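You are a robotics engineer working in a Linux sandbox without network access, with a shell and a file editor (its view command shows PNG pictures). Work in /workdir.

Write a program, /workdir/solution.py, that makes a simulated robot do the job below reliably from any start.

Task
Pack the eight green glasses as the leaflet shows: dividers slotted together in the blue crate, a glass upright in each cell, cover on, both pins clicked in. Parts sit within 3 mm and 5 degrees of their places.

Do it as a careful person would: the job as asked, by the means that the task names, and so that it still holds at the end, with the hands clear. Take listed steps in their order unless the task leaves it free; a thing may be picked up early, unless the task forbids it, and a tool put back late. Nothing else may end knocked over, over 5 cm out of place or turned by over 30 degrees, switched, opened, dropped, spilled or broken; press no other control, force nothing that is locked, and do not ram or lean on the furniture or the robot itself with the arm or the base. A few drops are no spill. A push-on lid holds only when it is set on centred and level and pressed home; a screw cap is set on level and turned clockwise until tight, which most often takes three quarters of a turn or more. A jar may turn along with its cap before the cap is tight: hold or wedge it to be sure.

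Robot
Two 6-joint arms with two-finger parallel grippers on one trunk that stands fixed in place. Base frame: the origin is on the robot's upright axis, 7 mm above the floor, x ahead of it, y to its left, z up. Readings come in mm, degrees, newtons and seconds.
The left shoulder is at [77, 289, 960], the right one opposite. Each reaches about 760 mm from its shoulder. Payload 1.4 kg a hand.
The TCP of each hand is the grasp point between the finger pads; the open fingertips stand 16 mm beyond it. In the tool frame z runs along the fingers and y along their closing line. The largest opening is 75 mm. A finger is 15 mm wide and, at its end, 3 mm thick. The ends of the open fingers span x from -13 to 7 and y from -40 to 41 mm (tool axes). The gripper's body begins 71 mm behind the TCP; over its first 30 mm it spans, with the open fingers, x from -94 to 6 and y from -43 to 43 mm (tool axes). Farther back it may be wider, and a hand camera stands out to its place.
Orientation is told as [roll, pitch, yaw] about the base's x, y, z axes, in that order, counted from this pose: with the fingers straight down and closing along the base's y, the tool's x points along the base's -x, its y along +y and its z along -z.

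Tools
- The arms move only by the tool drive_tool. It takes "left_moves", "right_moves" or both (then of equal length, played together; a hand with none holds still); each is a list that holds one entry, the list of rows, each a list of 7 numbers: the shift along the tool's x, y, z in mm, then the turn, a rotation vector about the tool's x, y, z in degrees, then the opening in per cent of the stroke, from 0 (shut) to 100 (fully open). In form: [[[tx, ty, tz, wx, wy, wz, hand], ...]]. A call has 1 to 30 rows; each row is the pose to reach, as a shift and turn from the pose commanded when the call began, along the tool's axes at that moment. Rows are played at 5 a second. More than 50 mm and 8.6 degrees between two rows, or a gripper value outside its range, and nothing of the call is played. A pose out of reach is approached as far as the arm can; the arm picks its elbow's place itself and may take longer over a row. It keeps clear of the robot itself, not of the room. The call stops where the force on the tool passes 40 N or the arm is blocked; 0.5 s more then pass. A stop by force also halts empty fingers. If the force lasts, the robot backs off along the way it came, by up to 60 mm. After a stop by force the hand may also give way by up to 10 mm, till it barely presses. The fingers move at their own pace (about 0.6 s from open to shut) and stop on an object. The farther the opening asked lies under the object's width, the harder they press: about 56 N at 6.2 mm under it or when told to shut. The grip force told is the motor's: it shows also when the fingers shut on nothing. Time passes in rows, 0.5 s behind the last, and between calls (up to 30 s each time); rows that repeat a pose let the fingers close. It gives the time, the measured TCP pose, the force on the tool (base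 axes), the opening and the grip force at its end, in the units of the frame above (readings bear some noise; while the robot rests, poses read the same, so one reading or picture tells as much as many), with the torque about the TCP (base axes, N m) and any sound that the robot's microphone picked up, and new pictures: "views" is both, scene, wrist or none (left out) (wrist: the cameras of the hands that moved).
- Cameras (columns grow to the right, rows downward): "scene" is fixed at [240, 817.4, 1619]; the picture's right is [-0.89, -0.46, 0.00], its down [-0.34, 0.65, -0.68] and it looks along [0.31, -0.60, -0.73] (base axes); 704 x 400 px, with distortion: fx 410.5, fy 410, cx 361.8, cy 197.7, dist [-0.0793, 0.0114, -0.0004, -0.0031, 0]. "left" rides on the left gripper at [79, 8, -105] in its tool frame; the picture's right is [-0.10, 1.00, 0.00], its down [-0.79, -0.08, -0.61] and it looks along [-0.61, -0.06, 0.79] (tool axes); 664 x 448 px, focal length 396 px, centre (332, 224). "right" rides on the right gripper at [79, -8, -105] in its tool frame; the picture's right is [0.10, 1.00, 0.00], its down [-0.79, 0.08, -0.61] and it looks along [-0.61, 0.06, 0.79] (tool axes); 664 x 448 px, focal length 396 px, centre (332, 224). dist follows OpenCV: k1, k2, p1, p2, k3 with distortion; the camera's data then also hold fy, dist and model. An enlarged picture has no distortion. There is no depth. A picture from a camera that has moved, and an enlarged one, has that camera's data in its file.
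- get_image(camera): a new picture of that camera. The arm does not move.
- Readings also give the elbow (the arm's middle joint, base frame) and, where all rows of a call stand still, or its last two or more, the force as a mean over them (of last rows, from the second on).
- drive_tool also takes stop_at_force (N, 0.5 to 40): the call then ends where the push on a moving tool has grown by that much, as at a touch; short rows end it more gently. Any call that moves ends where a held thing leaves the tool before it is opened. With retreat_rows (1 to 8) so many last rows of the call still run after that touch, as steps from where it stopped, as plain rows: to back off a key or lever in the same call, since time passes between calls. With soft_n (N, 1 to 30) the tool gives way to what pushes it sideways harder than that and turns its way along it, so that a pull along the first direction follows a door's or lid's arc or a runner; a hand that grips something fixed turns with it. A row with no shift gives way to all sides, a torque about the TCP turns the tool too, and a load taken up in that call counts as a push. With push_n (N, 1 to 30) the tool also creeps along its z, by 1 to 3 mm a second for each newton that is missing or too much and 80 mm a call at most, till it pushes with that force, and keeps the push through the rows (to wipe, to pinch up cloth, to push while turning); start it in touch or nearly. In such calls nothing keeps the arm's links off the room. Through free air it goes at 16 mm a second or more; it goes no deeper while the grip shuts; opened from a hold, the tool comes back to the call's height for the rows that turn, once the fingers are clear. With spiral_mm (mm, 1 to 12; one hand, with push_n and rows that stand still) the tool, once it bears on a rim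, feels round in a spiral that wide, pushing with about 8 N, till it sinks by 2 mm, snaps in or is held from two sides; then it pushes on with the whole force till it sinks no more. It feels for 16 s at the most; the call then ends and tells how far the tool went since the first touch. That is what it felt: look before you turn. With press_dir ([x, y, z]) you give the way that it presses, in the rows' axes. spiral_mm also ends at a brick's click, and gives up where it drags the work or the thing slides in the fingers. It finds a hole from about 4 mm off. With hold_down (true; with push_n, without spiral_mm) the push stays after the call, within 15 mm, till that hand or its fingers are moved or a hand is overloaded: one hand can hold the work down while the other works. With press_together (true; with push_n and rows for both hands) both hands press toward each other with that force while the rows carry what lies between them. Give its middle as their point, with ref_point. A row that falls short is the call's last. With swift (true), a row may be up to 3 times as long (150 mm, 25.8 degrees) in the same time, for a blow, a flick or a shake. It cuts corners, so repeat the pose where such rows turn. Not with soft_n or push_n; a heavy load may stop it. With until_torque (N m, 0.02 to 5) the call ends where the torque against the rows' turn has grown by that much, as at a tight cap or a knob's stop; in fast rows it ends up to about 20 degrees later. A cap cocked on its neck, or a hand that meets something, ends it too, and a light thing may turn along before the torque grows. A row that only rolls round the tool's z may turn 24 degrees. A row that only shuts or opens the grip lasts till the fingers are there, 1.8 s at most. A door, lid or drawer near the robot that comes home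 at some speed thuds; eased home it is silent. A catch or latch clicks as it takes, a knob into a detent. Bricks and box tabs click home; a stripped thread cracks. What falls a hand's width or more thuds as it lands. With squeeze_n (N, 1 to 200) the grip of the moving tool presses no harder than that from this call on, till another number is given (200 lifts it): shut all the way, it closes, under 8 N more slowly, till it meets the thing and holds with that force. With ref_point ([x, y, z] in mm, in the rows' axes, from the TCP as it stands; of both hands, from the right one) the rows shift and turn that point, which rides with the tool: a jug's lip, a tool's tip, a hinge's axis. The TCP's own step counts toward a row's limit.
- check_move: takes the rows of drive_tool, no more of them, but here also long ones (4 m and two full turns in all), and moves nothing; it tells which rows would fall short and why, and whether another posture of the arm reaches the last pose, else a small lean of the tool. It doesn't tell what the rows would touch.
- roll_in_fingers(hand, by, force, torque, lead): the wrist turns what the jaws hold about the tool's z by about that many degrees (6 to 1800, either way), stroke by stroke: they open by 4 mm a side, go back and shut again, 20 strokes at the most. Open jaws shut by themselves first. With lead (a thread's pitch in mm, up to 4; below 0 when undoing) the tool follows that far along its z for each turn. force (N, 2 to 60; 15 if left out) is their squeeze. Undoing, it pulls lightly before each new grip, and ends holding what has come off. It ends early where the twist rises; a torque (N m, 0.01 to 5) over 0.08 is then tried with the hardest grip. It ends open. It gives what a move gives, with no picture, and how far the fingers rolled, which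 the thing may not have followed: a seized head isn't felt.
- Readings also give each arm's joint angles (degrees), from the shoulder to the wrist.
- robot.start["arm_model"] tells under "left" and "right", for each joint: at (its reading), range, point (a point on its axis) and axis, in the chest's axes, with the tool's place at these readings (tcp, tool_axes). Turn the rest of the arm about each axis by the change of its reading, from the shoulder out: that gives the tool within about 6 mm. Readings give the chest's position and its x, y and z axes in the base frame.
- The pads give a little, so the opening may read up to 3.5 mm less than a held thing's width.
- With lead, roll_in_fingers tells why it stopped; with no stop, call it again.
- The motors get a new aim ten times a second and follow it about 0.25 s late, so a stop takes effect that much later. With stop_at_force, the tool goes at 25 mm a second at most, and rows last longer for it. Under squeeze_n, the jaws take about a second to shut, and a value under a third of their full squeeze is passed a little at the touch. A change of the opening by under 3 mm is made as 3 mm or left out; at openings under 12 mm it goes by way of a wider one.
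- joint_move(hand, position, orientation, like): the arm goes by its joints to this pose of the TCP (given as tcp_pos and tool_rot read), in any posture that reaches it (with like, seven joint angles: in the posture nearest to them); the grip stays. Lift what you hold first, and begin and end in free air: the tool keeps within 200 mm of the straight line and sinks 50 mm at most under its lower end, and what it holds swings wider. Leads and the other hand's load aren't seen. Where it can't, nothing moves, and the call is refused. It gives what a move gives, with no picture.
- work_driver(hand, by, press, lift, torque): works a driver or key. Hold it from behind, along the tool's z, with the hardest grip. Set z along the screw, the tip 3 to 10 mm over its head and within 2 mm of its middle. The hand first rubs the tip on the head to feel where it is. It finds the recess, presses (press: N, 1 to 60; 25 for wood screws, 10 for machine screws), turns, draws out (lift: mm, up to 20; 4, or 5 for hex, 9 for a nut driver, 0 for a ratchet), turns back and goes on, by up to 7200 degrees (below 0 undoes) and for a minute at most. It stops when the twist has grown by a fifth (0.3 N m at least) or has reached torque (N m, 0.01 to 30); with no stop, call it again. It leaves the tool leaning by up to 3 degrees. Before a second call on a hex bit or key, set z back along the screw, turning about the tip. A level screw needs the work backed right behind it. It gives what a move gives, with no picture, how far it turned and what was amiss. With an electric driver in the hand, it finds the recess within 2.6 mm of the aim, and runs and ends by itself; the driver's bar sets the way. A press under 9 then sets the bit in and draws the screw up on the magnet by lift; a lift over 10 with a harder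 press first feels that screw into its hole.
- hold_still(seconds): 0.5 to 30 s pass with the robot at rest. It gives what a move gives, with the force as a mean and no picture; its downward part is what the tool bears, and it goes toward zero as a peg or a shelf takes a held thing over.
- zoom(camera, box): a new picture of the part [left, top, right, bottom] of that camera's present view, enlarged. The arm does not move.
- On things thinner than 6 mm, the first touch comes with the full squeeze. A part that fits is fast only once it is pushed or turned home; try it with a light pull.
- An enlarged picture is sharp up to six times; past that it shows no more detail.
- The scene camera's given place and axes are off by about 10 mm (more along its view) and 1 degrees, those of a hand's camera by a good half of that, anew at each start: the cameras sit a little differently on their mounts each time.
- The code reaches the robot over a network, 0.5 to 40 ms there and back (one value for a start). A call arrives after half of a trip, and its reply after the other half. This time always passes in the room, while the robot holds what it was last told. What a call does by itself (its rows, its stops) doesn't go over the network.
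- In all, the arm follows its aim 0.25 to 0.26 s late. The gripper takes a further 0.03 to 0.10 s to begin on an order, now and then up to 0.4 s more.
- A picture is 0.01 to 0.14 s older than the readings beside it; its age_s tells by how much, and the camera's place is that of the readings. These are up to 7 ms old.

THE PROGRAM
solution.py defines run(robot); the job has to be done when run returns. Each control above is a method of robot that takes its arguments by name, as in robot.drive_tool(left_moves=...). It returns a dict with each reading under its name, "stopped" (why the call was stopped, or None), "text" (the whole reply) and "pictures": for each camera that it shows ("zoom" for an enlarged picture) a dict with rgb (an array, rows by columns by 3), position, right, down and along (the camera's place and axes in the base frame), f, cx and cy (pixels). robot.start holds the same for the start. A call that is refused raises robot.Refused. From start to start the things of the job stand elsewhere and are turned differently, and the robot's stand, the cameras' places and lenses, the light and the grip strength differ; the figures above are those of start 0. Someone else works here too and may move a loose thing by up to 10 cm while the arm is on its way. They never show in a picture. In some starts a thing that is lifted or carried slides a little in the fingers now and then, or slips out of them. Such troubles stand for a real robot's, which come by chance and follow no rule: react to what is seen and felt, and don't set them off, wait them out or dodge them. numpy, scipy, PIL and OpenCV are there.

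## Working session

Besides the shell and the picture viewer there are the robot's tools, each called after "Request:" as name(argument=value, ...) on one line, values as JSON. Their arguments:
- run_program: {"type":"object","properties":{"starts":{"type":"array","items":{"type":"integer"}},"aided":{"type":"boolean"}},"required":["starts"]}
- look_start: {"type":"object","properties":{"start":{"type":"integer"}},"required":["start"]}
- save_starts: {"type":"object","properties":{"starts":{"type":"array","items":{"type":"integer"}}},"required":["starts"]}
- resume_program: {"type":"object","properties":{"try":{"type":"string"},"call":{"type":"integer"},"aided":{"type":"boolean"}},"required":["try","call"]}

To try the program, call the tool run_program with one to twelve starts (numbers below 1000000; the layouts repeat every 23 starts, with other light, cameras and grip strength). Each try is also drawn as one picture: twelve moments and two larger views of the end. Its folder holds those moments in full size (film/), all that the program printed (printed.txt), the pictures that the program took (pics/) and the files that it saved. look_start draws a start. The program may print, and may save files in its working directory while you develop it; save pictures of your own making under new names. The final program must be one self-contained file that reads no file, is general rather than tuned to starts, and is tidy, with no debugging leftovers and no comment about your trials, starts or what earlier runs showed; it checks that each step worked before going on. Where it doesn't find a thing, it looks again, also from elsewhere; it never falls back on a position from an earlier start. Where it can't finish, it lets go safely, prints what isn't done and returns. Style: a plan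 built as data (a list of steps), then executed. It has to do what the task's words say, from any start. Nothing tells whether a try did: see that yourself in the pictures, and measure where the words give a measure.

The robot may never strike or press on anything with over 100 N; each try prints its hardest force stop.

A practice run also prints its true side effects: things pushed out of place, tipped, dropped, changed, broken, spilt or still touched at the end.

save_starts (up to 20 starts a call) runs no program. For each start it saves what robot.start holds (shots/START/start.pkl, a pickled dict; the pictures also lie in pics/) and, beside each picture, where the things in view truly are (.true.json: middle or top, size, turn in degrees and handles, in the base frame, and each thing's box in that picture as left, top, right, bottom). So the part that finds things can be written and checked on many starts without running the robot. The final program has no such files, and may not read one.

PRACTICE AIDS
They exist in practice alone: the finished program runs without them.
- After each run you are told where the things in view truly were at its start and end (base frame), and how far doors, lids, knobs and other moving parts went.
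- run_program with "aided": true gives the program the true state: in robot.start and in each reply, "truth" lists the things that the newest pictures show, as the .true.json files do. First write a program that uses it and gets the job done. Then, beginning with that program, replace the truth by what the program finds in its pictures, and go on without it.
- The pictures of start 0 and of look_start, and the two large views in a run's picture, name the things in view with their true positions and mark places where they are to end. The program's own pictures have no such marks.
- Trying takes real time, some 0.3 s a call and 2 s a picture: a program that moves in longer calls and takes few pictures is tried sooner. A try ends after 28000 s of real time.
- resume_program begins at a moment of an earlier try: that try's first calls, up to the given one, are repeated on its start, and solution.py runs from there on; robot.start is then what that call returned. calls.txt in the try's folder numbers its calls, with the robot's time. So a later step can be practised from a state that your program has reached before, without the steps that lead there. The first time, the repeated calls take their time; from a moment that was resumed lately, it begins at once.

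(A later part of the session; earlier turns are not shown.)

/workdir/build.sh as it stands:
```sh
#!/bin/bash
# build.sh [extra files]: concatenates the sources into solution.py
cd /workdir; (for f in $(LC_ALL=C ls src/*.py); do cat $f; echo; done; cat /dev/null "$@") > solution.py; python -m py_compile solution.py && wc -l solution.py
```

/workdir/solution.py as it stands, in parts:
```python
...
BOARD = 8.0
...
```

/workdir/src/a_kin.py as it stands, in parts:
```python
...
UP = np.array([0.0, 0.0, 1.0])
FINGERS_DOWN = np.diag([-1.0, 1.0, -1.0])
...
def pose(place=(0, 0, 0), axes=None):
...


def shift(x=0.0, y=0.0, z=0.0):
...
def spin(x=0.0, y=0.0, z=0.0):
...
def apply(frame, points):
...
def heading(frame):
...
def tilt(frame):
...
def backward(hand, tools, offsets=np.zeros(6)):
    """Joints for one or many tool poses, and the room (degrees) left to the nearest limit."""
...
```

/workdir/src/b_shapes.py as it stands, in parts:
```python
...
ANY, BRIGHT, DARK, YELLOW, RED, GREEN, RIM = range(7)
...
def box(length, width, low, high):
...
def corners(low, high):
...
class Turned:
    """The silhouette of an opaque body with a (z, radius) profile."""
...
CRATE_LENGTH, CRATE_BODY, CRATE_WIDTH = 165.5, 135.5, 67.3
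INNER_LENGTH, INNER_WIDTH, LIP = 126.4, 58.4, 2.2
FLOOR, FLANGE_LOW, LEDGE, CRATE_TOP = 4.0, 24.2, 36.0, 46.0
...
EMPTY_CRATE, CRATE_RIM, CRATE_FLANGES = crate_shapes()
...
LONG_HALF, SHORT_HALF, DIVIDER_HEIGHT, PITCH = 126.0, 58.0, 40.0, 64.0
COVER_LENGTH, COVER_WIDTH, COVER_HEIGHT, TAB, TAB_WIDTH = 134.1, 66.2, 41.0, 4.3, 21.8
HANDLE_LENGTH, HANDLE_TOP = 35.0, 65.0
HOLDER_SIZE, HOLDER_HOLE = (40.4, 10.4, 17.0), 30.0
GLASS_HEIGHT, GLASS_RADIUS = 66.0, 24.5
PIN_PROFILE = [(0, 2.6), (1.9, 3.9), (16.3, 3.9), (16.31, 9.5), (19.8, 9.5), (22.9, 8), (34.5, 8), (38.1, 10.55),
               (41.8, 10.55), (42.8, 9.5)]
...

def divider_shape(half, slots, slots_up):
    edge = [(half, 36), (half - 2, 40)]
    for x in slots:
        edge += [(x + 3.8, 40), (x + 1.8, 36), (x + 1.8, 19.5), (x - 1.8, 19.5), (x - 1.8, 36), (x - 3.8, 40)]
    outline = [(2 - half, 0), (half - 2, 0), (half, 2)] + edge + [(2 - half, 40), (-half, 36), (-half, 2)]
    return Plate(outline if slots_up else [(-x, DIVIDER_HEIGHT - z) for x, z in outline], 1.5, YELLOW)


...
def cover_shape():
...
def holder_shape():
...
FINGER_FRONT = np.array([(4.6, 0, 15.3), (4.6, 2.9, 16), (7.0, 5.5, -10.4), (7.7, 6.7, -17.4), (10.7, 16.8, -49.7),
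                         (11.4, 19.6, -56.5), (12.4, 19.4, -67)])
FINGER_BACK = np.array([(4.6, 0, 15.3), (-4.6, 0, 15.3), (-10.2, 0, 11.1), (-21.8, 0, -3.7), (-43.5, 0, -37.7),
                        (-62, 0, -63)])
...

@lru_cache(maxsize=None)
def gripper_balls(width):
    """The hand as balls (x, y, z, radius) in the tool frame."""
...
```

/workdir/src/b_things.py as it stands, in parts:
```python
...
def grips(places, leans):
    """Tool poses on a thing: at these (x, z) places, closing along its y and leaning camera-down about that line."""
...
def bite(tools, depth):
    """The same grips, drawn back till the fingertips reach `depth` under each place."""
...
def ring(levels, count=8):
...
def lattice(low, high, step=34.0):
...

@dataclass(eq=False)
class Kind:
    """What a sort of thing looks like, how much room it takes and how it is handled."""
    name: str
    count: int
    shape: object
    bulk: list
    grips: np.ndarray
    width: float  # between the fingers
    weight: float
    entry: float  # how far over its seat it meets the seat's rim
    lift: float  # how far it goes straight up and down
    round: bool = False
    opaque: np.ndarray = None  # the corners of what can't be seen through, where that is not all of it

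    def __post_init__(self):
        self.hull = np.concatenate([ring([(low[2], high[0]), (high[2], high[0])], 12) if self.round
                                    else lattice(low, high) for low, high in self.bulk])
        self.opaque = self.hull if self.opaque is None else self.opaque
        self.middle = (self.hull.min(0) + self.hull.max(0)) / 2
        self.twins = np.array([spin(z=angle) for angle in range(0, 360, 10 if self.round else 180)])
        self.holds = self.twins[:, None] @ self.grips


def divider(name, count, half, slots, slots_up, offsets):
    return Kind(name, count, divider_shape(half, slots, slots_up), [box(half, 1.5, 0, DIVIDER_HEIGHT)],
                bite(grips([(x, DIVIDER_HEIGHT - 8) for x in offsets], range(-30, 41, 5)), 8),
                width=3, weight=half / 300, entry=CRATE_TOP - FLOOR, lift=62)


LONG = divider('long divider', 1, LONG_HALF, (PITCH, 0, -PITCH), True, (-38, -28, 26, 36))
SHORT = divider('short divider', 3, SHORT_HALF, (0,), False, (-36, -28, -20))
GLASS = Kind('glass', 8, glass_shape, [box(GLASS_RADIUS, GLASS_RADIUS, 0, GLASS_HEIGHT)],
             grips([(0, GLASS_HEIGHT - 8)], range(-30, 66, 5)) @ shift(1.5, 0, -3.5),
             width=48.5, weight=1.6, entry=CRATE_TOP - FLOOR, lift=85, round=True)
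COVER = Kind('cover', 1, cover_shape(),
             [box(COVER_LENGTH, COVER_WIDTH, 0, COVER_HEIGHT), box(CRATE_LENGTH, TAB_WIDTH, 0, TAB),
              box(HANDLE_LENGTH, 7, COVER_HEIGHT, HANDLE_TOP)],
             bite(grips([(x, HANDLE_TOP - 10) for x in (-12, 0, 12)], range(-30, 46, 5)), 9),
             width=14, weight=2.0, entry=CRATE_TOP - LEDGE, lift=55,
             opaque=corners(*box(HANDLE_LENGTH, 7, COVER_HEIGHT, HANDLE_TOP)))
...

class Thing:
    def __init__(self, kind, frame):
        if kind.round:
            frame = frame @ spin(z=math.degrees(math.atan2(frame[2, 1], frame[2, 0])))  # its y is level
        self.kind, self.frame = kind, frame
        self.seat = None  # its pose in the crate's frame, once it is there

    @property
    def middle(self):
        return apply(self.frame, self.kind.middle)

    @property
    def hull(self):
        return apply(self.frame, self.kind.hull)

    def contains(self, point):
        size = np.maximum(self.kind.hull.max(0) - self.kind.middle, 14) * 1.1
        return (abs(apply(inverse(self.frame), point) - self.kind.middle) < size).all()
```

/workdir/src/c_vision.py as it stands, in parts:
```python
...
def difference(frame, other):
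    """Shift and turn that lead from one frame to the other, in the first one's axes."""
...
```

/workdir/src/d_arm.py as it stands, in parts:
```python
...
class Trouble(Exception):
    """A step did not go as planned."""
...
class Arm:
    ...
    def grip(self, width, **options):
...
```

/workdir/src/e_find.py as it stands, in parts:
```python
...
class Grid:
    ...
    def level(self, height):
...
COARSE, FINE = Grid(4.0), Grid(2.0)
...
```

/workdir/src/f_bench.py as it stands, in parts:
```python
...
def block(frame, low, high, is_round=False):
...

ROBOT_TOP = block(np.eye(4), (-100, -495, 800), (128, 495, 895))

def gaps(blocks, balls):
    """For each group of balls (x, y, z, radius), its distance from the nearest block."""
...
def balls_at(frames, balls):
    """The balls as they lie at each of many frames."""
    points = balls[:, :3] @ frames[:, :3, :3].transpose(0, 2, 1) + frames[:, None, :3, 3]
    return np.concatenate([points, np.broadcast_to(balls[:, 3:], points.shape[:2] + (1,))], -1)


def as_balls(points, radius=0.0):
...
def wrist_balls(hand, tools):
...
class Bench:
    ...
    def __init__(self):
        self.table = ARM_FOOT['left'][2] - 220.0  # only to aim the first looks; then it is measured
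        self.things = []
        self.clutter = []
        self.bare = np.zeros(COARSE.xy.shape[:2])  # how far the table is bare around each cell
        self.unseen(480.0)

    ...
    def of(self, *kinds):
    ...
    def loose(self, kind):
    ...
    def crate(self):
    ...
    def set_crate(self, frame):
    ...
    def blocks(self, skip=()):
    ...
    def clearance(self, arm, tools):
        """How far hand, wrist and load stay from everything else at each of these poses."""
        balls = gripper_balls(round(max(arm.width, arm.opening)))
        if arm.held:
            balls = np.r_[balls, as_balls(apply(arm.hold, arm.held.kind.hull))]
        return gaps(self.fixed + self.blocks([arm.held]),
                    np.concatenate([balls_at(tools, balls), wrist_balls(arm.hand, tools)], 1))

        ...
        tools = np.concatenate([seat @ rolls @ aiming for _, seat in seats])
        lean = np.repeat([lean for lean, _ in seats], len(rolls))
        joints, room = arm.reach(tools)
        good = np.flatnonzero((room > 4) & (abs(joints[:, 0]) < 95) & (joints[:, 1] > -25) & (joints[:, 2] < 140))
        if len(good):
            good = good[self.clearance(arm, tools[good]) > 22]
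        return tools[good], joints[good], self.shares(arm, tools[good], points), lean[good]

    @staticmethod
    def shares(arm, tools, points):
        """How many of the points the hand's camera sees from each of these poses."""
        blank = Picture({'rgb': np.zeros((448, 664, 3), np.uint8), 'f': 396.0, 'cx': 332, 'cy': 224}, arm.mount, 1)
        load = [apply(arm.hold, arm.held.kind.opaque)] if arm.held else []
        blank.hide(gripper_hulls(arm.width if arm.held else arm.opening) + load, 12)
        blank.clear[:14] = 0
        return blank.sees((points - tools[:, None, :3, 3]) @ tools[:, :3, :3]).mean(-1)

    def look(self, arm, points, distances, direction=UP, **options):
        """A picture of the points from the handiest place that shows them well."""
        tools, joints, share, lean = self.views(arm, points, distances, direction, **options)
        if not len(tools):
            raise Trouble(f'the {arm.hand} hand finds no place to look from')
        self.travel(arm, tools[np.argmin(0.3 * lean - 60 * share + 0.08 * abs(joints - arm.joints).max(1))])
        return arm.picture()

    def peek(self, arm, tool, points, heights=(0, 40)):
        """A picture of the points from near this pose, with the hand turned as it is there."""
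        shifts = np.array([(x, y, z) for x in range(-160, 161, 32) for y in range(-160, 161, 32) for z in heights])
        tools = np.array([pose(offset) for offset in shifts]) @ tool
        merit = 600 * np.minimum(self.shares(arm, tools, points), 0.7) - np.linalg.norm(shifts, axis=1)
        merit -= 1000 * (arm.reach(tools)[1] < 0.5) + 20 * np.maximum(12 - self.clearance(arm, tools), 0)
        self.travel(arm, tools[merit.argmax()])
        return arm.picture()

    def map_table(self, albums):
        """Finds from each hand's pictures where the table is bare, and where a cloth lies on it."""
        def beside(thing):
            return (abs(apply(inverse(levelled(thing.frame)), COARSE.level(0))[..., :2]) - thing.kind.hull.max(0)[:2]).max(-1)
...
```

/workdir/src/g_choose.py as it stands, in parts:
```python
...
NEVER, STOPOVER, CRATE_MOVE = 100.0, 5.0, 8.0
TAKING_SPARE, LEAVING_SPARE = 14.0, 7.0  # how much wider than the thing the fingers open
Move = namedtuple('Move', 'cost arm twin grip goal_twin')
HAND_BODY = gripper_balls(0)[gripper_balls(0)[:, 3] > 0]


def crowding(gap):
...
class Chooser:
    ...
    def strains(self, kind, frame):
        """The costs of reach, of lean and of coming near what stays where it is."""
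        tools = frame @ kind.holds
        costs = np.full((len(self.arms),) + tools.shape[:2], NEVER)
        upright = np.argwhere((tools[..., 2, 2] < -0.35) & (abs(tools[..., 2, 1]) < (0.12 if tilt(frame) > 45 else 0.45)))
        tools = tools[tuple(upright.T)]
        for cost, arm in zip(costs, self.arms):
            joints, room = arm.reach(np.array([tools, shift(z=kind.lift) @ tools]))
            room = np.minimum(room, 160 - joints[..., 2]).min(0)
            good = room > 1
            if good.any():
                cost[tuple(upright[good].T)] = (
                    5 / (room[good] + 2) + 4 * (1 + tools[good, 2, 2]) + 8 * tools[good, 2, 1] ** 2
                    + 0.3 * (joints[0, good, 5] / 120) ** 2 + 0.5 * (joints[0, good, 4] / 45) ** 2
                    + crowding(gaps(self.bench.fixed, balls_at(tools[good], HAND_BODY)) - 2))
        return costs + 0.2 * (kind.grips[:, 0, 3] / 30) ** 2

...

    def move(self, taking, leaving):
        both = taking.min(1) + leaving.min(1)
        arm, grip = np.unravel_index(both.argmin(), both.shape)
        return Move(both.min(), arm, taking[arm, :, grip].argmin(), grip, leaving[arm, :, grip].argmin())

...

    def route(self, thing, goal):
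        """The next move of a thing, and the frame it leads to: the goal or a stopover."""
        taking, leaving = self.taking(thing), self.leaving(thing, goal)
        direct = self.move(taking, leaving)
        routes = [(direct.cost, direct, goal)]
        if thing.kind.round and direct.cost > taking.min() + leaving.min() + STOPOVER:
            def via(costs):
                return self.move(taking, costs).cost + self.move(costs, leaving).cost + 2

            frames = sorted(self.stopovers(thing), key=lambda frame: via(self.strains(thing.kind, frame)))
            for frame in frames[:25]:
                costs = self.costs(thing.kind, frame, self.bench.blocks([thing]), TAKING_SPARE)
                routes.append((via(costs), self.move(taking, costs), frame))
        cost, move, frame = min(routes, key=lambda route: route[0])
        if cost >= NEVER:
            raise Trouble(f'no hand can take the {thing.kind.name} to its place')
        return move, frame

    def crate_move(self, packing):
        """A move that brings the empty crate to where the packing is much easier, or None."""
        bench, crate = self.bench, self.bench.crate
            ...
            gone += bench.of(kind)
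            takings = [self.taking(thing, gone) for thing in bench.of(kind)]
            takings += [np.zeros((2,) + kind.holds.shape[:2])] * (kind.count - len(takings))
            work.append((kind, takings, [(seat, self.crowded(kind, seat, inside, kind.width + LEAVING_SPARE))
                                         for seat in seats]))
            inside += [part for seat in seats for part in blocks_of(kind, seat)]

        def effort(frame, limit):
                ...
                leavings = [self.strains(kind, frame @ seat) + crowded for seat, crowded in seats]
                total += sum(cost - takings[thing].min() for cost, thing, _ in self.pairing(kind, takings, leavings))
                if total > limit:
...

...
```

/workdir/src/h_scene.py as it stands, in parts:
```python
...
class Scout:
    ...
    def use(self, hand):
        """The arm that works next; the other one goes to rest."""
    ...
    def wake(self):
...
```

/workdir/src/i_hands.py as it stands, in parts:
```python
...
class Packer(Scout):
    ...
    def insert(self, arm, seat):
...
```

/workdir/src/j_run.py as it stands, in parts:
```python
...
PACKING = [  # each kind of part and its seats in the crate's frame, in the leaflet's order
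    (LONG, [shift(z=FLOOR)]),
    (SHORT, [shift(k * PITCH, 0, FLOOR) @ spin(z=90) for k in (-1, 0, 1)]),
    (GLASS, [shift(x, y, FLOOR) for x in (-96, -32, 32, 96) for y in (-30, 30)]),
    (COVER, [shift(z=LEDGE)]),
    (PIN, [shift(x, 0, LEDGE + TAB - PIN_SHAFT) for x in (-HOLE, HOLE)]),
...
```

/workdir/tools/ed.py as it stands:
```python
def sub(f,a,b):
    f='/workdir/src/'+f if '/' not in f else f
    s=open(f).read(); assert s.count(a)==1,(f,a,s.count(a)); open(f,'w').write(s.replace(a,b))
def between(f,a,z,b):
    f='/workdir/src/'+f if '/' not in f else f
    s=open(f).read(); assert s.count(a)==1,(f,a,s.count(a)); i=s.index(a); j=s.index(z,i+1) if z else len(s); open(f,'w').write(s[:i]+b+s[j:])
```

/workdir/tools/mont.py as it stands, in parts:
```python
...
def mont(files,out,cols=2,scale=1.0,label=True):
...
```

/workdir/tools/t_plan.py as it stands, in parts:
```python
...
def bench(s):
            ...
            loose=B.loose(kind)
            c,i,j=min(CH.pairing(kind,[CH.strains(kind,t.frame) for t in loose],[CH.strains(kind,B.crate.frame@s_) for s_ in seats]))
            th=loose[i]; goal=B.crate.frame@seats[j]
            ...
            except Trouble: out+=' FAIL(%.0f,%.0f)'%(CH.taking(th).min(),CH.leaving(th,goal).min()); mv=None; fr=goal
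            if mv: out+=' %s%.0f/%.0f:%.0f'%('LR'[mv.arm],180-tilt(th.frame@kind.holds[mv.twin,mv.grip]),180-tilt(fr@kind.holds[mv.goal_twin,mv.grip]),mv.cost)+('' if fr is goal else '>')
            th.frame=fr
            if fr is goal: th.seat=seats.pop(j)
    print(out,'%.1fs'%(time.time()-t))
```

View /workdir/view/a.png

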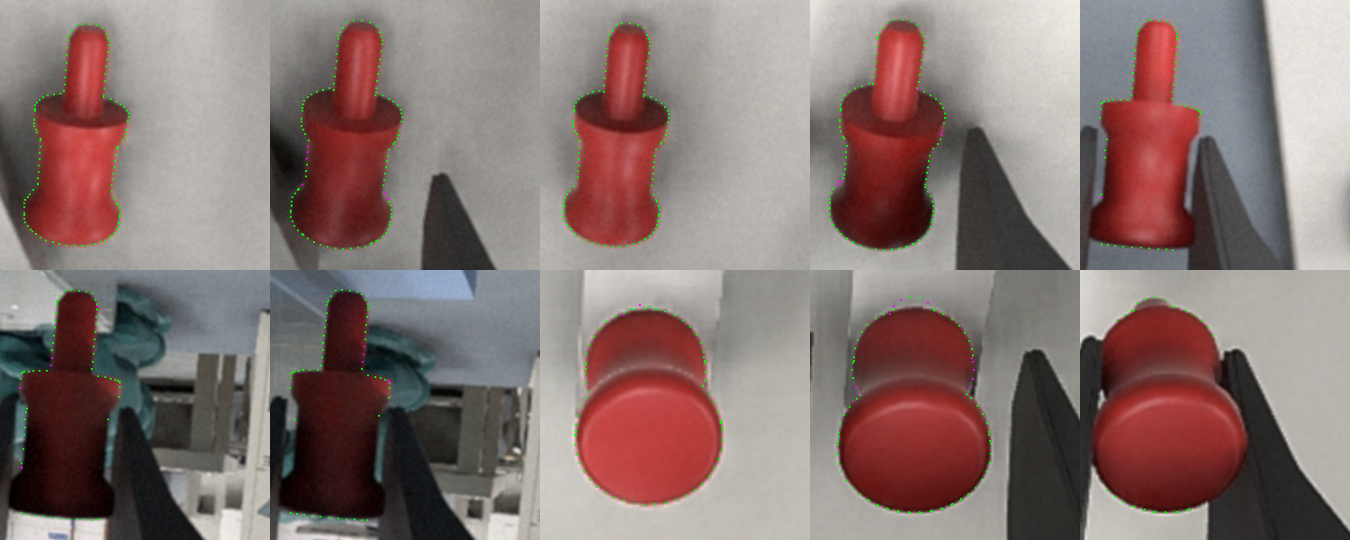

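```bash
cd /workdir && cat > tools/q.py <<'E'
from ed import *
between('b_shapes.py',"PIN_PROFILE = ","\n\n\ndef divider_shape",'''PIN_PROFILE = [(0, 2.75), (1.9, 3.95), (16.3, 3.95), (16.31, 9.5), (20, 9.5), (22.9, 7.95), (34.3, 7.95),
               (38.6, 10.55), (41.5, 10.55), (42.4, 9.8)]
PIN_SHAFT, PIN_LENGTH = 16.3, 42.4''')
between('b_shapes.py',"@lru_cache(maxsize=None)\ndef gripper_balls",None,'''def hand_balls():
    """The shut hand as balls (x, y, z, radius) in the tool frame, and how each moves as the hand opens."""
    balls, spread = [], []
    for z in (15, 10, 4, -4, -12, -22, -35, -50, -65):
        front, thick = (np.interp(-z, -FINGER_FRONT[1:, 2], FINGER_FRONT[1:, k]) for k in (0, 1))
        back = np.interp(-z, -FINGER_BACK[1:, 2], FINGER_BACK[1:, 0])
        for x, y, sign in itertools.product((front, (2 * front + back) / 3, back), (0, thick), (1, -1)):
            balls.append((x, sign * y, z, 0))
            spread.append((0, sign / 2, 0, 0))
    return np.r_[balls, HAND_BODY], np.r_[spread, 0 * HAND_BODY]


HAND_BODY = np.array([(x, y, -82, 15) for x in (-82, -42, 0) for y in (-32, 0, 32)]
                     + [(92, 0, -120, 26), (50, 0, -135, 15), (-44, 0, -125, 32), (-44, 0, -166, 36)], float)
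SHUT_HAND, HAND_SPREAD = hand_balls()


def gripper_balls(widths):
    return SHUT_HAND + np.multiply.outer(widths, HAND_SPREAD)
''')
between('b_things.py',"@dataclass(eq=False)","class Thing:",'''@dataclass(eq=False)
class Kind:
    """What a sort of thing looks like, how much room it takes and how it is handled."""
    name: str
    count: int
    shape: object
    bulk: list
    grips: object = ()
    widths: object = 0.0  # between the fingers, for each grip
    qualms: object = 0.0  # how much worse than the best each grip is
    weight: float = 0.0
    entry: float = 0.0  # how far over its seat it meets the seat's rim
    lift: float = 0.0  # how far it goes straight up and down
    round: bool = False
    opaque: object = None  # the corners of what can't be seen through, where that is not all of it

    def __post_init__(self):
        self.hull = np.concatenate([ring([(low[2], high[0]), (high[2], high[0])], 12) if self.round
                                    else lattice(low, high) for low, high in self.bulk])
        self.opaque = self.hull if self.opaque is None else self.opaque
        self.middle = (self.hull.min(0) + self.hull.max(0)) / 2
        self.twins = np.array([spin(z=angle) for angle in range(0, 360, 10 if self.round else 180)])
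        self.holds = self.twins[:, None] @ np.reshape(self.grips, (-1, 4, 4))
        self.widths, self.qualms = (np.broadcast_to(values, len(self.grips)) for values in (self.widths, self.qualms))


def divider(name, count, half, slots, slots_up, offsets):
    tools = bite(grips([(x, DIVIDER_HEIGHT - 8) for x in offsets], range(-30, 41, 5)), 8)
    return Kind(name, count, divider_shape(half, slots, slots_up), [box(half, 1.5, 0, DIVIDER_HEIGHT)], tools,
                widths=3, qualms=0.2 * (tools[:, 0, 3] / 30) ** 2, weight=half / 300, entry=CRATE_TOP - FLOOR, lift=62)


def pin_grips():
    """The grips, their widths and their qualms. Those by collar, head or both ends free a pin that lies hemmed in."""
    across = (75, 90, 105, -75, -90, -105)
    groups = [(grips([(0, 29)], (15, 30, 40, 45, 50, 55, 60, 125, -125, -55, *across)), 21, 0),
              (grips([(0, 29)], (0, -15)), 21, 0.8),  # the head hides the tip from the camera
              (grips([(0, 19), (0, 39)], across), 20.5, 1.5),
              ([shift(z=PIN_LENGTH / 2) @ spin(x=way) for way in (90, -90)], PIN_LENGTH, 2)]
    tools, widths, qualms = zip(*((tool @ shift(1, 0, -9.5), *rest) for tools, *rest in groups for tool in tools))
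    return np.array(tools), widths, qualms


LONG = divider('long divider', 1, LONG_HALF, (PITCH, 0, -PITCH), True, (-38, -28, 26, 36))
SHORT = divider('short divider', 3, SHORT_HALF, (0,), False, (-36, -28, -20))
GLASS = Kind('glass', 8, glass_shape, [box(GLASS_RADIUS, GLASS_RADIUS, 0, GLASS_HEIGHT)],
             grips([(0, GLASS_HEIGHT - 8)], range(-30, 66, 5)) @ shift(1.5, 0, -3.5),
             widths=48.5, weight=1.6, entry=CRATE_TOP - FLOOR, lift=85, round=True)
COVER = Kind('cover', 1, cover_shape(),
             [box(COVER_LENGTH, COVER_WIDTH, 0, COVER_HEIGHT), box(CRATE_LENGTH, TAB_WIDTH, 0, TAB),
              box(HANDLE_LENGTH, 7, COVER_HEIGHT, HANDLE_TOP)],
             bite(grips([(0, HANDLE_TOP - 10)], range(-30, 46, 5)), 9),
             widths=14, weight=2.0, entry=CRATE_TOP - LEDGE, lift=55,
             opaque=corners(*box(HANDLE_LENGTH, 7, COVER_HEIGHT, HANDLE_TOP)))
PIN = Kind('pin', 2, Turned(PIN_PROFILE, RED), [box(10.5, 10.5, PIN_SHAFT, PIN_LENGTH), box(4, 4, 0, PIN_SHAFT)],
           *pin_grips(), weight=0.1, entry=PIN_SHAFT, lift=62, round=True)
CRATE = Kind('crate', 1, EMPTY_CRATE, [box(CRATE_BODY, CRATE_WIDTH, 0, FLOOR), *EMPTY_CRATE.blocks],
             shift(y=(INNER_WIDTH + CRATE_WIDTH) / 2) @ bite(grips([(-30, 28), (30, 28)], range(-30, 41, 10)), 12),
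             widths=9, weight=4.4, lift=25)
HOLDER = Kind('pin holder', 1, holder_shape(), [box(*HOLDER_SIZE[:2], 0, HOLDER_SIZE[2])])


''')
sub('f_bench.py',"(-100, -495, 800), (128, 495, 895)","(-100, -505, 780), (146, 505, 910)")
sub('f_bench.py','''    points = balls[:, :3] @ frames[:, :3, :3].transpose(0, 2, 1) + frames[:, None, :3, 3]
    return np.concatenate([points, np.broadcast_to(balls[:, 3:], points.shape[:2] + (1,))], -1)''','''    points = balls[..., :3] @ frames[:, :3, :3].transpose(0, 2, 1) + frames[:, None, :3, 3]
    return np.concatenate([points, np.broadcast_to(balls[..., 3:], points.shape[:2] + (1,))], -1)''')
sub('f_bench.py',"gripper_balls(round(max(arm.width, arm.opening)))","gripper_balls(max(arm.width, arm.opening))")
sub('g_choose.py',"TAKING_SPARE, LEAVING_SPARE = 14.0, 7.0  # how much wider than the thing the fingers open","SPARE = 7.0  # how much wider than the thing the fingers open where room is short")
sub('g_choose.py',"HAND_BODY = gripper_balls(0)[gripper_balls(0)[:, 3] > 0]\n","")
sub('g_choose.py',"return costs + 0.2 * (kind.grips[:, 0, 3] / 30) ** 2","return costs + kind.qualms")
between('g_choose.py',"    @staticmethod\n    def crowded","    def move(self",'''    @staticmethod
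    def crowded(kind, frame, blocks, asked=True):
        """The costs of the open hand coming near these blocks, by twin and grip."""
        costs = np.zeros(kind.holds.shape[:2])
        asked = np.nonzero(np.broadcast_to(asked, costs.shape))
        if len(asked[0]):
            hands = balls_at(frame @ kind.holds[asked], gripper_balls(kind.widths[asked[1]] + SPARE))
            costs[asked] = crowding(gaps(blocks, hands))
        return costs

    def costs(self, kind, frame, blocks):
        costs = self.strains(kind, frame)
        return costs + self.crowded(kind, frame, blocks, costs.min(0) < NEVER)

    def taking(self, thing, gone=()):
        """The costs of taking a thing from where it rests, when these others have gone."""
        return self.costs(thing.kind, thing.frame, self.bench.blocks([thing, *gone]))

    def leaving(self, thing, goal):
        return self.costs(thing.kind, goal, self.bench.blocks([thing]))

''')
sub('g_choose.py',"costs = self.costs(thing.kind, frame, self.bench.blocks([thing]), TAKING_SPARE)","costs = self.leaving(thing, frame)")
sub('g_choose.py','''[(seat, self.crowded(kind, seat, inside, kind.width + LEAVING_SPARE))
                                         for seat in seats]))''','''[(seat, self.crowded(kind, seat, inside)) for seat in seats]))''')
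E
python3 tools/q.py; (python3 tools/t_plan.py 0 1 2 3 4 5 6 7 8 9 > /tmp/a.txt & python3 tools/t_plan.py 10 11 12 13 14 15 16 17 18 19 > /tmp/b.txt; wait); cat /tmp/a.txt /tmp/b.txt
```

```text
0 CRATE L 59mm 47deg c0.5 (9.5s) | L5/5:1 | L10/10:1 L10/10:1 L10/10:1 | R5/5:1 R15/15:1 R15/15:1 R20/20:1 R20/20:1 R30/30:2 R35/35:2 R35/35:3 | L10/10:1 | FAIL(0,2) R42/45:5 11.2s
1 CRATE R 91mm 78deg c0.4 (6.6s) | L5/5:1 | L10/10:1 L10/10:1 L20/20:1 | R0/0:1 R10/10:1 R5/5:1 R15/15:1 R10/10:1 R15/15:1 R20/20:1 R20/20:1 | L15/15:1 | R12/55:4 R18/18:2> L32/55:5 8.8s
2 CRATE L 57mm 89deg c0.4 (10.9s) | L5/5:1 | L10/10:1 L10/10:1 L10/10:1 | R5/5:1 R0/0:1 R10/10:1 R15/15:1 R10/10:1 R15/15:1 R20/20:1 R30/30:2 | L5/5:0 | R3/3:1> L32/55:5 R3/3:0> R37/50:4 13.4s
3 (4.5s) | L5/5:1 | L5/5:1 L10/10:1 L10/10:1 | R5/5:1 R0/0:1 R10/10:1 R10/10:1 R15/15:1 R15/15:1 R20/20:1 R25/25:2 | L5/5:0 | R12/12:1> R32/55:5 R18/18:1> L37/50:5 7.2s
4 (8.0s) | L5/5:1 | L10/10:1 L10/10:1 L10/10:1 | L10/10:1 L15/15:1 R20/20:1 R20/20:1 L25/25:1 R35/35:3 R35/35:3 L35/35:3 | L0/0:0 | R30/30:2 R3/3:0> L32/55:7 10.4s
5 CRATE L 64mm -55deg c0.3 (8.9s) | L5/5:1 | L10/10:1 L10/10:1 L10/10:1 | R0/0:1 R5/5:1 R5/5:1 R0/0:1 R10/10:1 R10/10:1 R10/10:1 R20/20:1 | L10/10:0 | R15/15:2 R15/15:2 10.5s
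6 CRATE L 96mm -80deg c0.4 (8.0s) | L5/5:1 | L10/10:1 L15/15:1 L25/25:2 | R10/10:1 R5/5:1 R0/0:1 R10/10:1 R15/15:1 R15/15:1 R15/15:1 R25/25:1 | L10/10:1 | R38/38:3> R18/18:2> L37/50:5 R18/18:2> R37/50:4 11.1s
7 CRATE L 69mm -90deg c0.4 (14.4s) | L5/5:1 | L0/0:1 L10/10:1 L10/10:1 | R5/5:1 R15/15:1 R15/15:1 R15/15:1 R15/15:1 R25/25:2 R25/25:2 R35/35:3 | L5/5:0 | L32/55:5 R3/3:0> R37/50:4 16.3s
8 (8.8s) | L5/5:1 | L10/10:1 L5/5:1 L10/10:1 | R15/15:1 L15/15:1 L20/20:1 R20/20:1 R25/25:1 L25/25:1 R30/30:2 R30/30:2 | L5/5:0 | FAIL(0,4) FAIL(0,2) 11.3s
9 CRATE R 46mm 41deg c0.2 (8.1s) | L5/5:1 | L10/10:1 L10/10:1 L15/15:1 | R0/0:1 R5/5:1 R0/0:1 R0/0:1 R0/0:1 R10/10:1 R10/10:1 R10/10:1 | L15/15:1 | R3/3:0> L32/55:5 FAIL(100,2) 10.2s
10 (1.5s) | L5/5:1 | L0/0:1 L10/10:1 L10/10:1 | R5/5:1 R10/10:1 R15/15:1 R10/10:1 R15/15:1 R20/20:1 R25/25:1 R25/25:2 | L10/10:1 | R15/15:2 R3/3:0> L37/50:4 3.5s
11 CRATE L 83mm -69deg c0.4 (9.1s) | L5/5:1 | L10/10:1 L10/10:1 L10/10:1 | R10/10:1 R15/15:1 R20/20:1 R25/25:2 R25/25:2 R30/30:2 R40/40:3 R55/55:5 | L5/5:0 | R32/55:5 FAIL(0,2) 10.8s
12 (5.4s) | L5/5:1 | L10/10:1 L10/10:1 L15/15:1 | R5/5:1 R15/15:1 R20/20:1 L20/20:1 R25/25:2 R25/25:1 R35/35:3 R35/35:3 | L15/15:1 | R30/30:3 R3/3:1> L37/50:4 7.5s
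13 CRATE L 86mm -53deg c0.4 (7.5s) | L0/0:1 | L10/10:1 L10/10:1 L15/15:1 | L10/10:1 R20/20:1 L25/25:1 L25/25:2 R25/25:2 R30/30:2 R40/40:3 R40/40:3 | L5/5:0 | R30/30:2 L39/55:5 8.8s
14 (5.5s) | L5/5:1 | L10/10:1 L10/10:1 L10/10:1 | R25/25:1 L25/25:1 L25/25:1 R25/25:2 L35/35:3 R35/35:3 R35/35:3 R40/40:3 | L5/5:0 | L32/55:5 R32/55:6 6.7s
15 CRATE R 119mm -60deg c0.6 (4.9s) | L35/35:3 | L25/25:2 L40/40:4 FAIL(0,0) | R0/0:1 R10/10:1 R5/5:1 R10/10:1 R10/10:1 R15/15:1 R25/25:1 R25/25:2 | L45/45:3 | R32/55:8 R38/38:3> R37/50:5 7.1s
16 (8.1s) | L5/5:1 | L10/10:1 L0/0:1 L10/10:1 | L15/15:1 L15/15:1 L25/25:2 L30/30:2 R35/35:2 R40/40:3 R40/40:3 R35/35:3 | L5/5:0 | L40/40:5 FAIL(2,2) 9.7s
17 CRATE R 79mm -45deg c0.5 (7.8s) | L5/5:1 | L10/10:1 L10/10:1 L15/15:1 | R10/10:1 R5/5:1 R10/10:1 R15/15:1 R20/20:1 R25/25:2 R30/30:2 R35/35:3 | L10/10:1 | R32/55:5 R13/18:1> L37/50:5 9.6s
18 CRATE L 66mm 85deg c0.4 (13.4s) | L5/5:1 | L5/5:1 L10/10:1 L10/10:1 | R15/15:1 L10/10:1 R20/20:1 R20/20:1 R25/25:1 R35/35:2 L45/45:3 R45/45:4 | L5/5:0 | R38/38:3> L37/50:7 R38/38:3> L37/50:4 16.2s
19 CRATE L 31mm -69deg c0.3 (10.4s) | L5/5:1 | L10/10:1 L0/0:1 L10/10:1 | R5/5:1 R10/10:1 R15/15:1 R10/10:1 R10/10:1 R20/20:1 R20/20:1 R20/20:1 | L10/10:0 | R32/55:5 R18/18:1> L32/55:5 12.6s
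```

```bash
cd /workdir && cat > tools/q.py <<'E'
from ed import *
sub('b_things.py',"(15, 30, 40, 45, 50, 55, 60, 125, -125, -55, *across)","(15, 30, 40, 46, 50, 55, 60, 125, -45, -50, -55, -125, *across)")
sub('f_bench.py',"        self.clutter = []\n        self.bare =","        self.clutter = []\n        self.vacated = []  # points of the glasses' board on which glasses stood\n        self.bare =")
between('g_choose.py',"    @staticmethod\n    def pairing","    def route",'''    @staticmethod
    def pairing(things, takings, leavings):
        """Which thing best goes to which seat: rows of cost, thing and seat."""
        kind, leavings, costs = things[0].kind, np.min(leavings, 2), []
        for thing, taking in zip(things, np.min(takings, 2)):
            possible = (tilt(thing.frame) < 45) | (kind.grips[:, 2, 2] > -0.66)  # after a stopover
            indirect = taking.min() + leavings[..., possible].min((1, 2)) + (STOPOVER if kind.round else NEVER)
            costs.append(np.minimum((taking + leavings).min((1, 2)), indirect))
        rows, seats = linear_sum_assignment(np.power(costs, 1.5))
        return [(costs[row][seat], row, seat) for row, seat in zip(rows, seats)]

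    def stopovers(self, thing):
        """Frames at which a glass or pin can be set down: on the bare table, or between where glasses stood."""
        bench = self.bench
        spots = np.array([*COARSE.level(bench.table)[::6, ::6][bench.bare[::6, ::6] > 34],
                          *(np.mean(three, 0) for three in itertools.combinations(bench.vacated, 3))]).reshape(-1, 3)
        if len(spots):
            spots = spots[gaps(bench.blocks([thing]) + bench.clutter, as_balls(spots + UP * 10)[:, None]) > 50]
        rests = [np.eye(4)] if thing.kind is GLASS else [
            shift(z=10.1) @ spin(z=way) @ spin(y=87) @ shift(z=-29) for way in range(0, 360, 30)]
        return [pose(spot) @ rest for spot in spots[::1 + len(spots) // 90] for rest in rests]

''')
sub('g_choose.py','''            takings = [self.taking(thing, gone) for thing in bench.of(kind)]
            takings += [np.zeros((2,) + kind.holds.shape[:2])] * (kind.count - len(takings))
            work.append((kind, takings, [(seat, self.crowded(kind, seat, inside)) for seat in seats]))
''','''            takings = [self.taking(thing, gone) for thing in bench.loose(kind)]
            if takings:
                work.append((kind, takings, [(seat, self.crowded(kind, seat, inside)) for seat in seats]))
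''')
sub('g_choose.py',"self.pairing(kind, takings, leavings))","self.pairing(bench.loose(kind), takings, leavings))")
sub('tools/t_plan.py',"CH.pairing(kind,","CH.pairing(loose,")
sub('tools/t_plan.py',"            th.frame=fr\n","            if kind is GLASS and th.frame[2,3]>B.table+7: B.vacated.append(th.frame[:3,3])\n            th.frame=fr\n")
sub('tools/t_plan.py',"            if mv: out+=","            if mv and (kind is PIN or mv.cost>3.5): out+=")
E
python3 tools/q.py; cat > tools/plan.sh <<'E'
(python3 tools/t_plan.py 0 1 2 3 4 5 6 7 8 9 > /tmp/a.txt & python3 tools/t_plan.py 10 11 12 13 14 15 16 17 18 19 > /tmp/b.txt; wait); cat /tmp/a.txt /tmp/b.txt
E
sh tools/plan.sh
```

```text
0 CRATE L 59mm 47deg c0.5 (10.3s) | | | | | FAIL(0,2) R42/45:4 12.4s
1 CRATE R 91mm 78deg c0.4 (7.2s) | | | | | R17/50:4 R3/3:1> L42/45:4 9.6s
2 CRATE L 57mm 89deg c0.4 (11.8s) | | | | | R3/3:1> L42/45:4 R3/3:0> R37/50:4 14.7s
3 (5.2s) | | | | | R3/3:0> R42/45:4 R18/18:1> L42/45:4 8.9s
4 (10.3s) | | | | | R30/30:2 R3/3:0> L42/45:7 13.5s
5 CRATE L 64mm -55deg c0.3 (10.6s) | | | | | R15/15:2 R15/15:2 12.5s
6 CRATE L 96mm -80deg c0.4 (9.4s) | | | | | R18/18:2> R41/46:4 L42/45:4 11.8s
7 CRATE L 69mm -90deg c0.4 (14.3s) | | | | | L42/45:4 R3/3:0> R37/50:4 16.5s
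8 CRATE L 12mm -85deg c0.3 (15.6s) | | | | | R21/3:1> L42/45:4 R3/3:0> R37/50:4 18.6s
9 CRATE R 46mm 41deg c0.2 (7.9s) | | | | | R3/3:0> L42/45:4 FAIL(100,2) 10.3s
10 (5.2s) | | | | | R15/15:2 R3/3:0> L42/45:4 7.6s
11 CRATE L 83mm -69deg c0.4 (10.2s) | | | R55/55:5 | | R42/45:4 FAIL(0,2) 12.1s
12 (5.4s) | | | | | R30/30:3 R3/3:1> L42/45:4 7.5s
13 CRATE L 86mm -53deg c0.4 (8.1s) | | | | | R30/30:2 L44/50:4 9.6s
14 (6.0s) | | | | | L42/45:4 R32/55:6 7.4s
15 CRATE R 133mm -66deg c0.6 (5.6s) | | FAIL(1,0) | | | R37/50:5 R38/38:3> R32/55:9 8.4s
16 CRATE L 45mm -45deg c0.3 (15.6s) | | | | | R30/30:2 R20/10:5> L42/45:4 17.9s
17 CRATE R 47mm -39deg c0.5 (9.3s) | | | | | R42/45:4 R13/18:1> L42/45:4 11.3s
18 CRATE L 66mm 85deg c0.4 (13.8s) | | | R45/45:4 | | R38/38:3> L3/3:1> R42/45:4 R38/38:3> L37/50:4 17.0s
19 CRATE L 31mm -69deg c0.3 (10.9s) | | | | | R37/50:5 R18/18:1> L42/45:4 13.2s
```

```bash
cd /workdir && cat > tools/q.py <<'E'
from t_plan import *
for s in (0,11):
    B,CH=bench(s); B.set_crate(CH.crate_move(PACKING)[1]); print(B.crate.frame[:3,3],heading(B.crate.frame))
    for kind,seats in PACKING[:-1]:
        for t,se in zip(B.of(kind),seats):
            if kind is GLASS and t.frame[2,3]>B.table+7: B.vacated.append(t.frame[:3,3])
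            t.seat=se
    B.set_crate(B.crate.frame)
    for se in PACKING[-1][1]:
        th=B.of(PIN)[0]; L=CH.leaving(th,B.crate.frame@se); print('leave',(B.crate.frame@se)[:3,3],np.minimum(L.min(1)[:,:12],99).round(0).tolist())
    for th in B.of(PIN):
        print('take',th.middle,np.minimum(CH.taking(th).min(1)[1,:18],99).round(0).tolist(),len(CH.stopovers(th)))
E
python3 tools/q.py
```

```text
[436.  44. 733.] -84.0
leave [420.07 195.57 757.  ] [[2.0, 2.0, 2.0, 3.0, 3.0, 3.0, 4.0, 99.0, 3.0, 3.0, 4.0, 99.0], [99.0, 99.0, 99.0, 99.0, 99.0, 99.0, 99.0, 99.0, 99.0, 99.0, 99.0, 99.0]]
leave [ 451.93 -107.57  757.  ] [[99.0, 99.0, 99.0, 99.0, 99.0, 99.0, 99.0, 99.0, 99.0, 99.0, 99.0, 99.0], [2.0, 2.0, 2.0, 3.0, 3.0, 3.0, 4.0, 99.0, 3.0, 3.0, 4.0, 99.0]]
take [ 496.91 -340.82  751.01] [99.0, 99.0, 3.0, 2.0, 2.0, 1.0, 1.0, 99.0, 2.0, 1.0, 1.0, 99.0, 1.0, 2.0, 99.0, 0.0, 0.0, 1.0] 1044
take [ 567.98 -345.8   751.01] [99.0, 99.0, 3.0, 2.0, 2.0, 1.0, 1.0, 99.0, 2.0, 2.0, 1.0, 99.0, 1.0, 0.0, 1.0, 1.0, 1.0, 99.0] 1056
[436.  76. 734.] 102.0
leave [467.69 -73.07 758.  ] [[99.0, 99.0, 99.0, 99.0, 99.0, 99.0, 99.0, 99.0, 99.0, 99.0, 99.0, 99.0], [2.0, 2.0, 2.0, 3.0, 3.0, 3.0, 4.0, 99.0, 3.0, 3.0, 4.0, 99.0]]
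leave [404.31 225.07 758.  ] [[3.0, 2.0, 2.0, 3.0, 3.0, 3.0, 4.0, 99.0, 3.0, 3.0, 4.0, 99.0], [99.0, 99.0, 99.0, 99.0, 99.0, 99.0, 99.0, 99.0, 99.0, 99.0, 99.0, 99.0]]
take [ 514.18 -143.08  752.01] [99.0, 99.0, 99.0, 99.0, 99.0, 99.0, 99.0, 99.0, 99.0, 99.0, 99.0, 99.0, 99.0, 0.0, 0.0, 99.0, 99.0, 99.0] 888
take [ 468.83 -363.11  744.01] [99.0, 99.0, 99.0, 99.0, 99.0, 99.0, 99.0, 99.0, 1.0, 1.0, 1.0, 99.0, 99.0, 99.0, 99.0, 0.0, 0.0, 1.0] 876
```

```bash
cd /workdir && cat > tools/q.py <<'E'
from ed import *
between('g_choose.py',"    def stopovers","    def crate_move",'''    def stopovers(self, thing):
        """Frames at which a glass or pin can be set down: on the bare table, or between where glasses stood."""
        bench = self.bench
        spots = np.array([*(np.mean(three, 0) for three in itertools.combinations(bench.vacated, 3)),
                          *COARSE.level(bench.table)[bench.bare > 30]]).reshape(-1, 3)
        room = np.r_[np.full(math.comb(len(bench.vacated), 3), 45), bench.bare[bench.bare > 30]]
        if len(spots):
            room = np.minimum(room, gaps(bench.blocks([thing]) + bench.clutter, as_balls(spots + UP * 10)[:, None]) - 10)
        rests = [np.eye(4)] if thing.kind is GLASS else [
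            shift(z=10.1) @ spin(z=way) @ spin(y=87) @ shift(z=-29) for way in range(0, 360, 30)]
        while (room > 30).any():
            spot, narrow = spots[room.argmax()], 60 / (room.max() - 15)
            yield from ((narrow, pose(spot) @ rest) for rest in rests)
            room[np.linalg.norm(spots - spot, axis=1) < 40] = 0

    def route(self, thing, goal):
        """The next move of a thing, and the frame it leads to: the goal or a stopover."""
        taking, leaving = self.taking(thing), self.leaving(thing, goal)
        direct = self.move(taking, leaving)
        routes = [(direct.cost, direct, goal)]
        if thing.kind.round and direct.cost > taking.min() + leaving.min() + STOPOVER:
            def via(costs):
                turning = (costs.min((1, 2)) + leaving.min((1, 2))).min() + 3 * STOPOVER  # with one more stopover
                return self.move(taking, costs).cost + min(self.move(costs, leaving).cost, turning) + 1

            frames = sorted(self.stopovers(thing), key=lambda pair: pair[0] + via(self.strains(thing.kind, pair[1])))
            for narrow, frame in frames[:80]:
                costs = self.leaving(thing, frame)
                routes.append((narrow + via(costs), self.move(taking, costs), frame))
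        cost, move, frame = min(routes, key=lambda route: route[0])
        if cost >= NEVER:
            raise Trouble(f'no hand can take the {thing.kind.name} to its place')
        return move, frame

''')
sub('g_choose.py','''        tools = tools[tuple(upright.T)]
''','''        tools = tools[tuple(upright.T)]
        height = min(apply(frame, kind.hull)[:, 2].min(), self.bench.table + BOARD)
        ground = block(shift(*frame[:2, 3], height), *box(300, 300, -30, 0))
''')
sub('g_choose.py',"crowding(gaps(self.bench.fixed, balls_at(tools[good], HAND_BODY)) - 2))","crowding(gaps([*self.bench.fixed, ground], balls_at(tools[good], HAND_BODY)) - 2))")
E
python3 tools/q.py; python3 tools/t_plan.py 0 11 18; cat > exp/e21.py <<'E'
def experiment(robot):
    P=Packer(robot); P.wake(); arm=P.use('right')
    for y in (-380,-440,-480,-520,-560,-620):
      for yaw in (0,-90,-150):
        o=[]
        for x in (240,210,180,160,140,120,90,60):
            T=shift(x,y,760)@spin(z=yaw)@pose(axes=FINGERS_DOWN); rows=[difference(arm.aim,t).tolist()+[40] for t in (shift(100,-50,120)@T,shift(100,-50,0)@T,T)]
            t=robot.check_move(right_moves=[rows])['text']; g=gaps([ROBOT_TOP],np.concatenate([balls_at(T[None],HAND_BODY),wrist_balls('right',T[None])],1))[0]
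            o.append('%d:%s(%.0f,%.0f)'%(x,'BODY' if 'body' in t else 'short' if 'short by' in t else 'ok',g,backward('right',T)[1]))
        print(y,yaw,*o)
E
./build.sh exp/dev.py exp/e21.py
```

```text
0 CRATE L 59mm 47deg c0.5 (10.9s) | | | | | R12/12:1> R37/50:4 R3/3:0> L42/45:4 13.8s
11 CRATE L 83mm -69deg c0.4 (9.9s) | | | R55/55:5 | | R42/45:4 R3/3:1> L42/45:4 11.8s
18 CRATE L 66mm 85deg c0.4 (13.7s) | | | R45/45:4 | | R3/3:1> R42/45:5 R3/3:0> L42/45:4 17.1s
1909 solution.py
```

Request:
run_program(starts=[9], aided=true)

```text
start 9: the program ran to its end; ended at 12 s after 148 calls; force stops 0; side effects: none; picture: runs/018_start9/film.png
truly, at the start (base frame, mm): blue glass crate middle [417.0, -93.0, 770.0], turned -143.0 degrees; long divider middle [504.0, 255.0, 775.0], turned -14.0 degrees; short divider middle [587.0, 278.0, 775.0], turned -14.0 degrees; short divider middle [441.0, 314.0, 775.0], turned -14.0 degrees; short divider middle [524.0, 337.0, 775.0], turned -14.0 degrees; green dessert glass middle [480.0, -365.0, 788.0], turned -106.0 degrees; green dessert glass middle [458.0, -442.0, 788.0], turned -106.0 degrees; green dessert glass middle [436.0, -519.0, 788.0], turned -106.0 degrees; green dessert glass middle [352.0, -334.0, 788.0], turned -34.0 degrees; green dessert glass middle [381.0, -420.0, 788.0], turned -106.0 degrees; green dessert glass middle [376.0, -490.0, 788.0], turned -103.0 degrees; green dessert glass middle [234.0, -397.0, 788.0], turned 160.0 degrees; green dessert glass middle [298.0, -444.0, 788.0], turned -179.0 degrees; clear crate cover middle [481.0, 162.0, 787.0], turned -14.0 degrees; red locking pin middle [155.0, -497.0, 757.0], turned -154.0 degrees; red locking pin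 middle [285.0, -320.0, 765.0], turned 0.0 degrees
truly, at the end (base frame, mm): blue glass crate middle [417.0, -93.0, 770.0], turned -143.0 degrees; long divider middle [504.0, 255.0, 775.0], turned -14.0 degrees; short divider middle [587.0, 278.0, 775.0], turned -14.0 degrees; short divider middle [441.0, 314.0, 775.0], turned -14.0 degrees; short divider middle [524.0, 337.0, 775.0], turned -14.0 degrees; green dessert glass middle [480.0, -365.0, 788.0], turned -106.0 degrees; green dessert glass middle [458.0, -442.0, 788.0], turned -106.0 degrees; green dessert glass middle [436.0, -519.0, 788.0], turned -106.0 degrees; green dessert glass middle [352.0, -334.0, 788.0], turned -34.0 degrees; green dessert glass middle [381.0, -420.0, 788.0], turned -106.0 degrees; green dessert glass middle [376.0, -490.0, 788.0], turned -103.0 degrees; green dessert glass middle [234.0, -397.0, 788.0], turned 160.0 degrees; green dessert glass middle [298.0, -444.0, 788.0], turned -179.0 degrees; clear crate cover middle [481.0, 162.0, 787.0], turned -14.0 degrees; red locking pin middle [155.0, -497.0, 757.0], turned -154.0 degrees; red locking pin middle [285.0, -320.0, 765.0], turned 0.0 degrees
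```

```bash
cd /workdir && cat runs/018_start9/out.txt
```

```text
-380 0 240:ok(-24,32) 210:ok(-54,25) 180:BODY(-56,19) 160:BODY(-56,15) 140:BODY(-56,11) 120:BODY(-56,8) 90:BODY(-71,3) 60:BODY(-77,-1)
-380 -90 240:ok(47,27) 210:BODY(17,22) 180:BODY(-13,17) 160:BODY(-33,14) 140:BODY(-53,11) 120:BODY(-73,9) 90:BODY(-77,7) 60:BODY(-77,6)
-380 -150 240:BODY(-8,4) 210:BODY(-38,10) 180:BODY(-68,8) 160:BODY(-77,5) 140:BODY(-77,3) 120:BODY(-77,2) 90:BODY(-77,2) 60:BODY(-77,3)
-440 0 240:ok(-24,38) 210:ok(-54,32) 180:ok(-56,27) 160:BODY(-56,23) 140:BODY(-56,20) 120:BODY(-56,17) 90:BODY(-71,14) 60:BODY(-77,11)
-440 -90 240:ok(47,37) 210:BODY(17,32) 180:BODY(-13,28) 160:BODY(-33,25) 140:BODY(-53,23) 120:BODY(-73,22) 90:BODY(-77,20) 60:BODY(-77,19)
-440 -150 240:BODY(-8,17) 210:BODY(-38,22) 180:BODY(-67,19) 160:BODY(-67,17) 140:BODY(-73,16) 120:BODY(-77,15) 90:BODY(-77,14) 60:BODY(-77,15)
-480 0 240:ok(-24,44) 210:ok(-51,39) 180:ok(-51,33) 160:BODY(-51,30) 140:BODY(-51,27) 120:BODY(-51,25) 90:BODY(-71,22) 60:BODY(-72,20)
-480 -90 240:ok(47,44) 210:ok(17,40) 180:ok(-13,36) 160:ok(-33,34) 140:ok(-40,32) 120:ok(-52,31) 90:BODY(-56,29) 60:BODY(-56,29)
-480 -150 240:ok(-8,23) 210:ok(-27,29) 180:BODY(-35,27) 160:BODY(-47,26) 140:BODY(-47,25) 120:BODY(-57,24) 90:BODY(-68,24) 60:BODY(-68,24)
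-520 0 240:ok(-11,51) 210:ok(-11,46) 180:ok(-11,41) 160:ok(-11,38) 140:ok(-21,36) 120:ok(-32,33) 90:ok(-32,31) 60:ok(-32,29)
-520 -90 240:ok(49,53) 210:ok(20,49) 180:ok(0,45) 160:ok(-12,43) 140:ok(-32,41) 120:ok(-52,40) 90:ok(-56,39) 60:ok(-56,38)
-520 -150 240:ok(14,28) 210:ok(-1,33) 180:ok(-7,36) 160:ok(-17,35) 140:ok(-28,34) 120:ok(-28,33) 90:ok(-28,33) 60:ok(-32,34)
-560 0 240:ok(29,57) 210:ok(29,54) 180:ok(26,50) 160:ok(12,47) 140:ok(8,45) 120:ok(8,42) 90:ok(8,40) 60:ok(8,38)
-560 -90 240:ok(68,56) 210:ok(38,58) 180:ok(8,55) 160:ok(-12,53) 140:ok(-32,51) 120:ok(-52,50) 90:ok(-56,49) 60:ok(-56,49)
-560 -150 240:ok(49,31) 210:ok(35,36) 180:ok(18,42) 160:ok(12,45) 140:ok(12,44) 120:ok(12,43) 90:ok(-1,43) 60:ok(-17,44)
-620 0 240:ok(162,51) 210:ok(162,53) 180:ok(162,55) 160:ok(162,52) 140:ok(162,49) 120:ok(162,46) 90:ok(162,41) 60:ok(162,36)
-620 -90 240:ok(71,48) 210:ok(42,50) 180:ok(15,52) 160:ok(1,53) 140:ok(-3,53) 120:ok(-3,54) 90:ok(-3,54) 60:ok(-3,54)
-620 -150 240:ok(101,35) 210:ok(85,40) 180:ok(74,45) 160:ok(72,48) 140:ok(72,51) 120:ok(61,54) 90:ok(47,57) 60:ok(43,52)
[148 8s p-1] cpu 0
```

```bash
cd /workdir && ls runs/018_start9/film | head -20; python3 - <<'E'
from PIL import Image
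import glob
F=sorted(glob.glob('runs/018_start9/film/*'))
im=[Image.open(f) for f in F[-2:]]+[Image.open('shots/9/pics/000_scene.png')]
print([i.size for i in im])
import sys; sys.path.insert(0,'tools')
from mont import mont
mont([i.convert('RGB').resize((700,int(700*i.size[1]/i.size[0]))) for i in im[-3:]],'view/a.png',3,.75)
E
```

```text
00_0s.png
01_0s.png
02_0s.png
03_8s.png
04_8s.png
05_8s.png
06_8s.png
07_8s.png
08_8s.png
09_12s.png
10_12s.png
11_12s.png
[(640, 400), (640, 400), (704, 400)]
```

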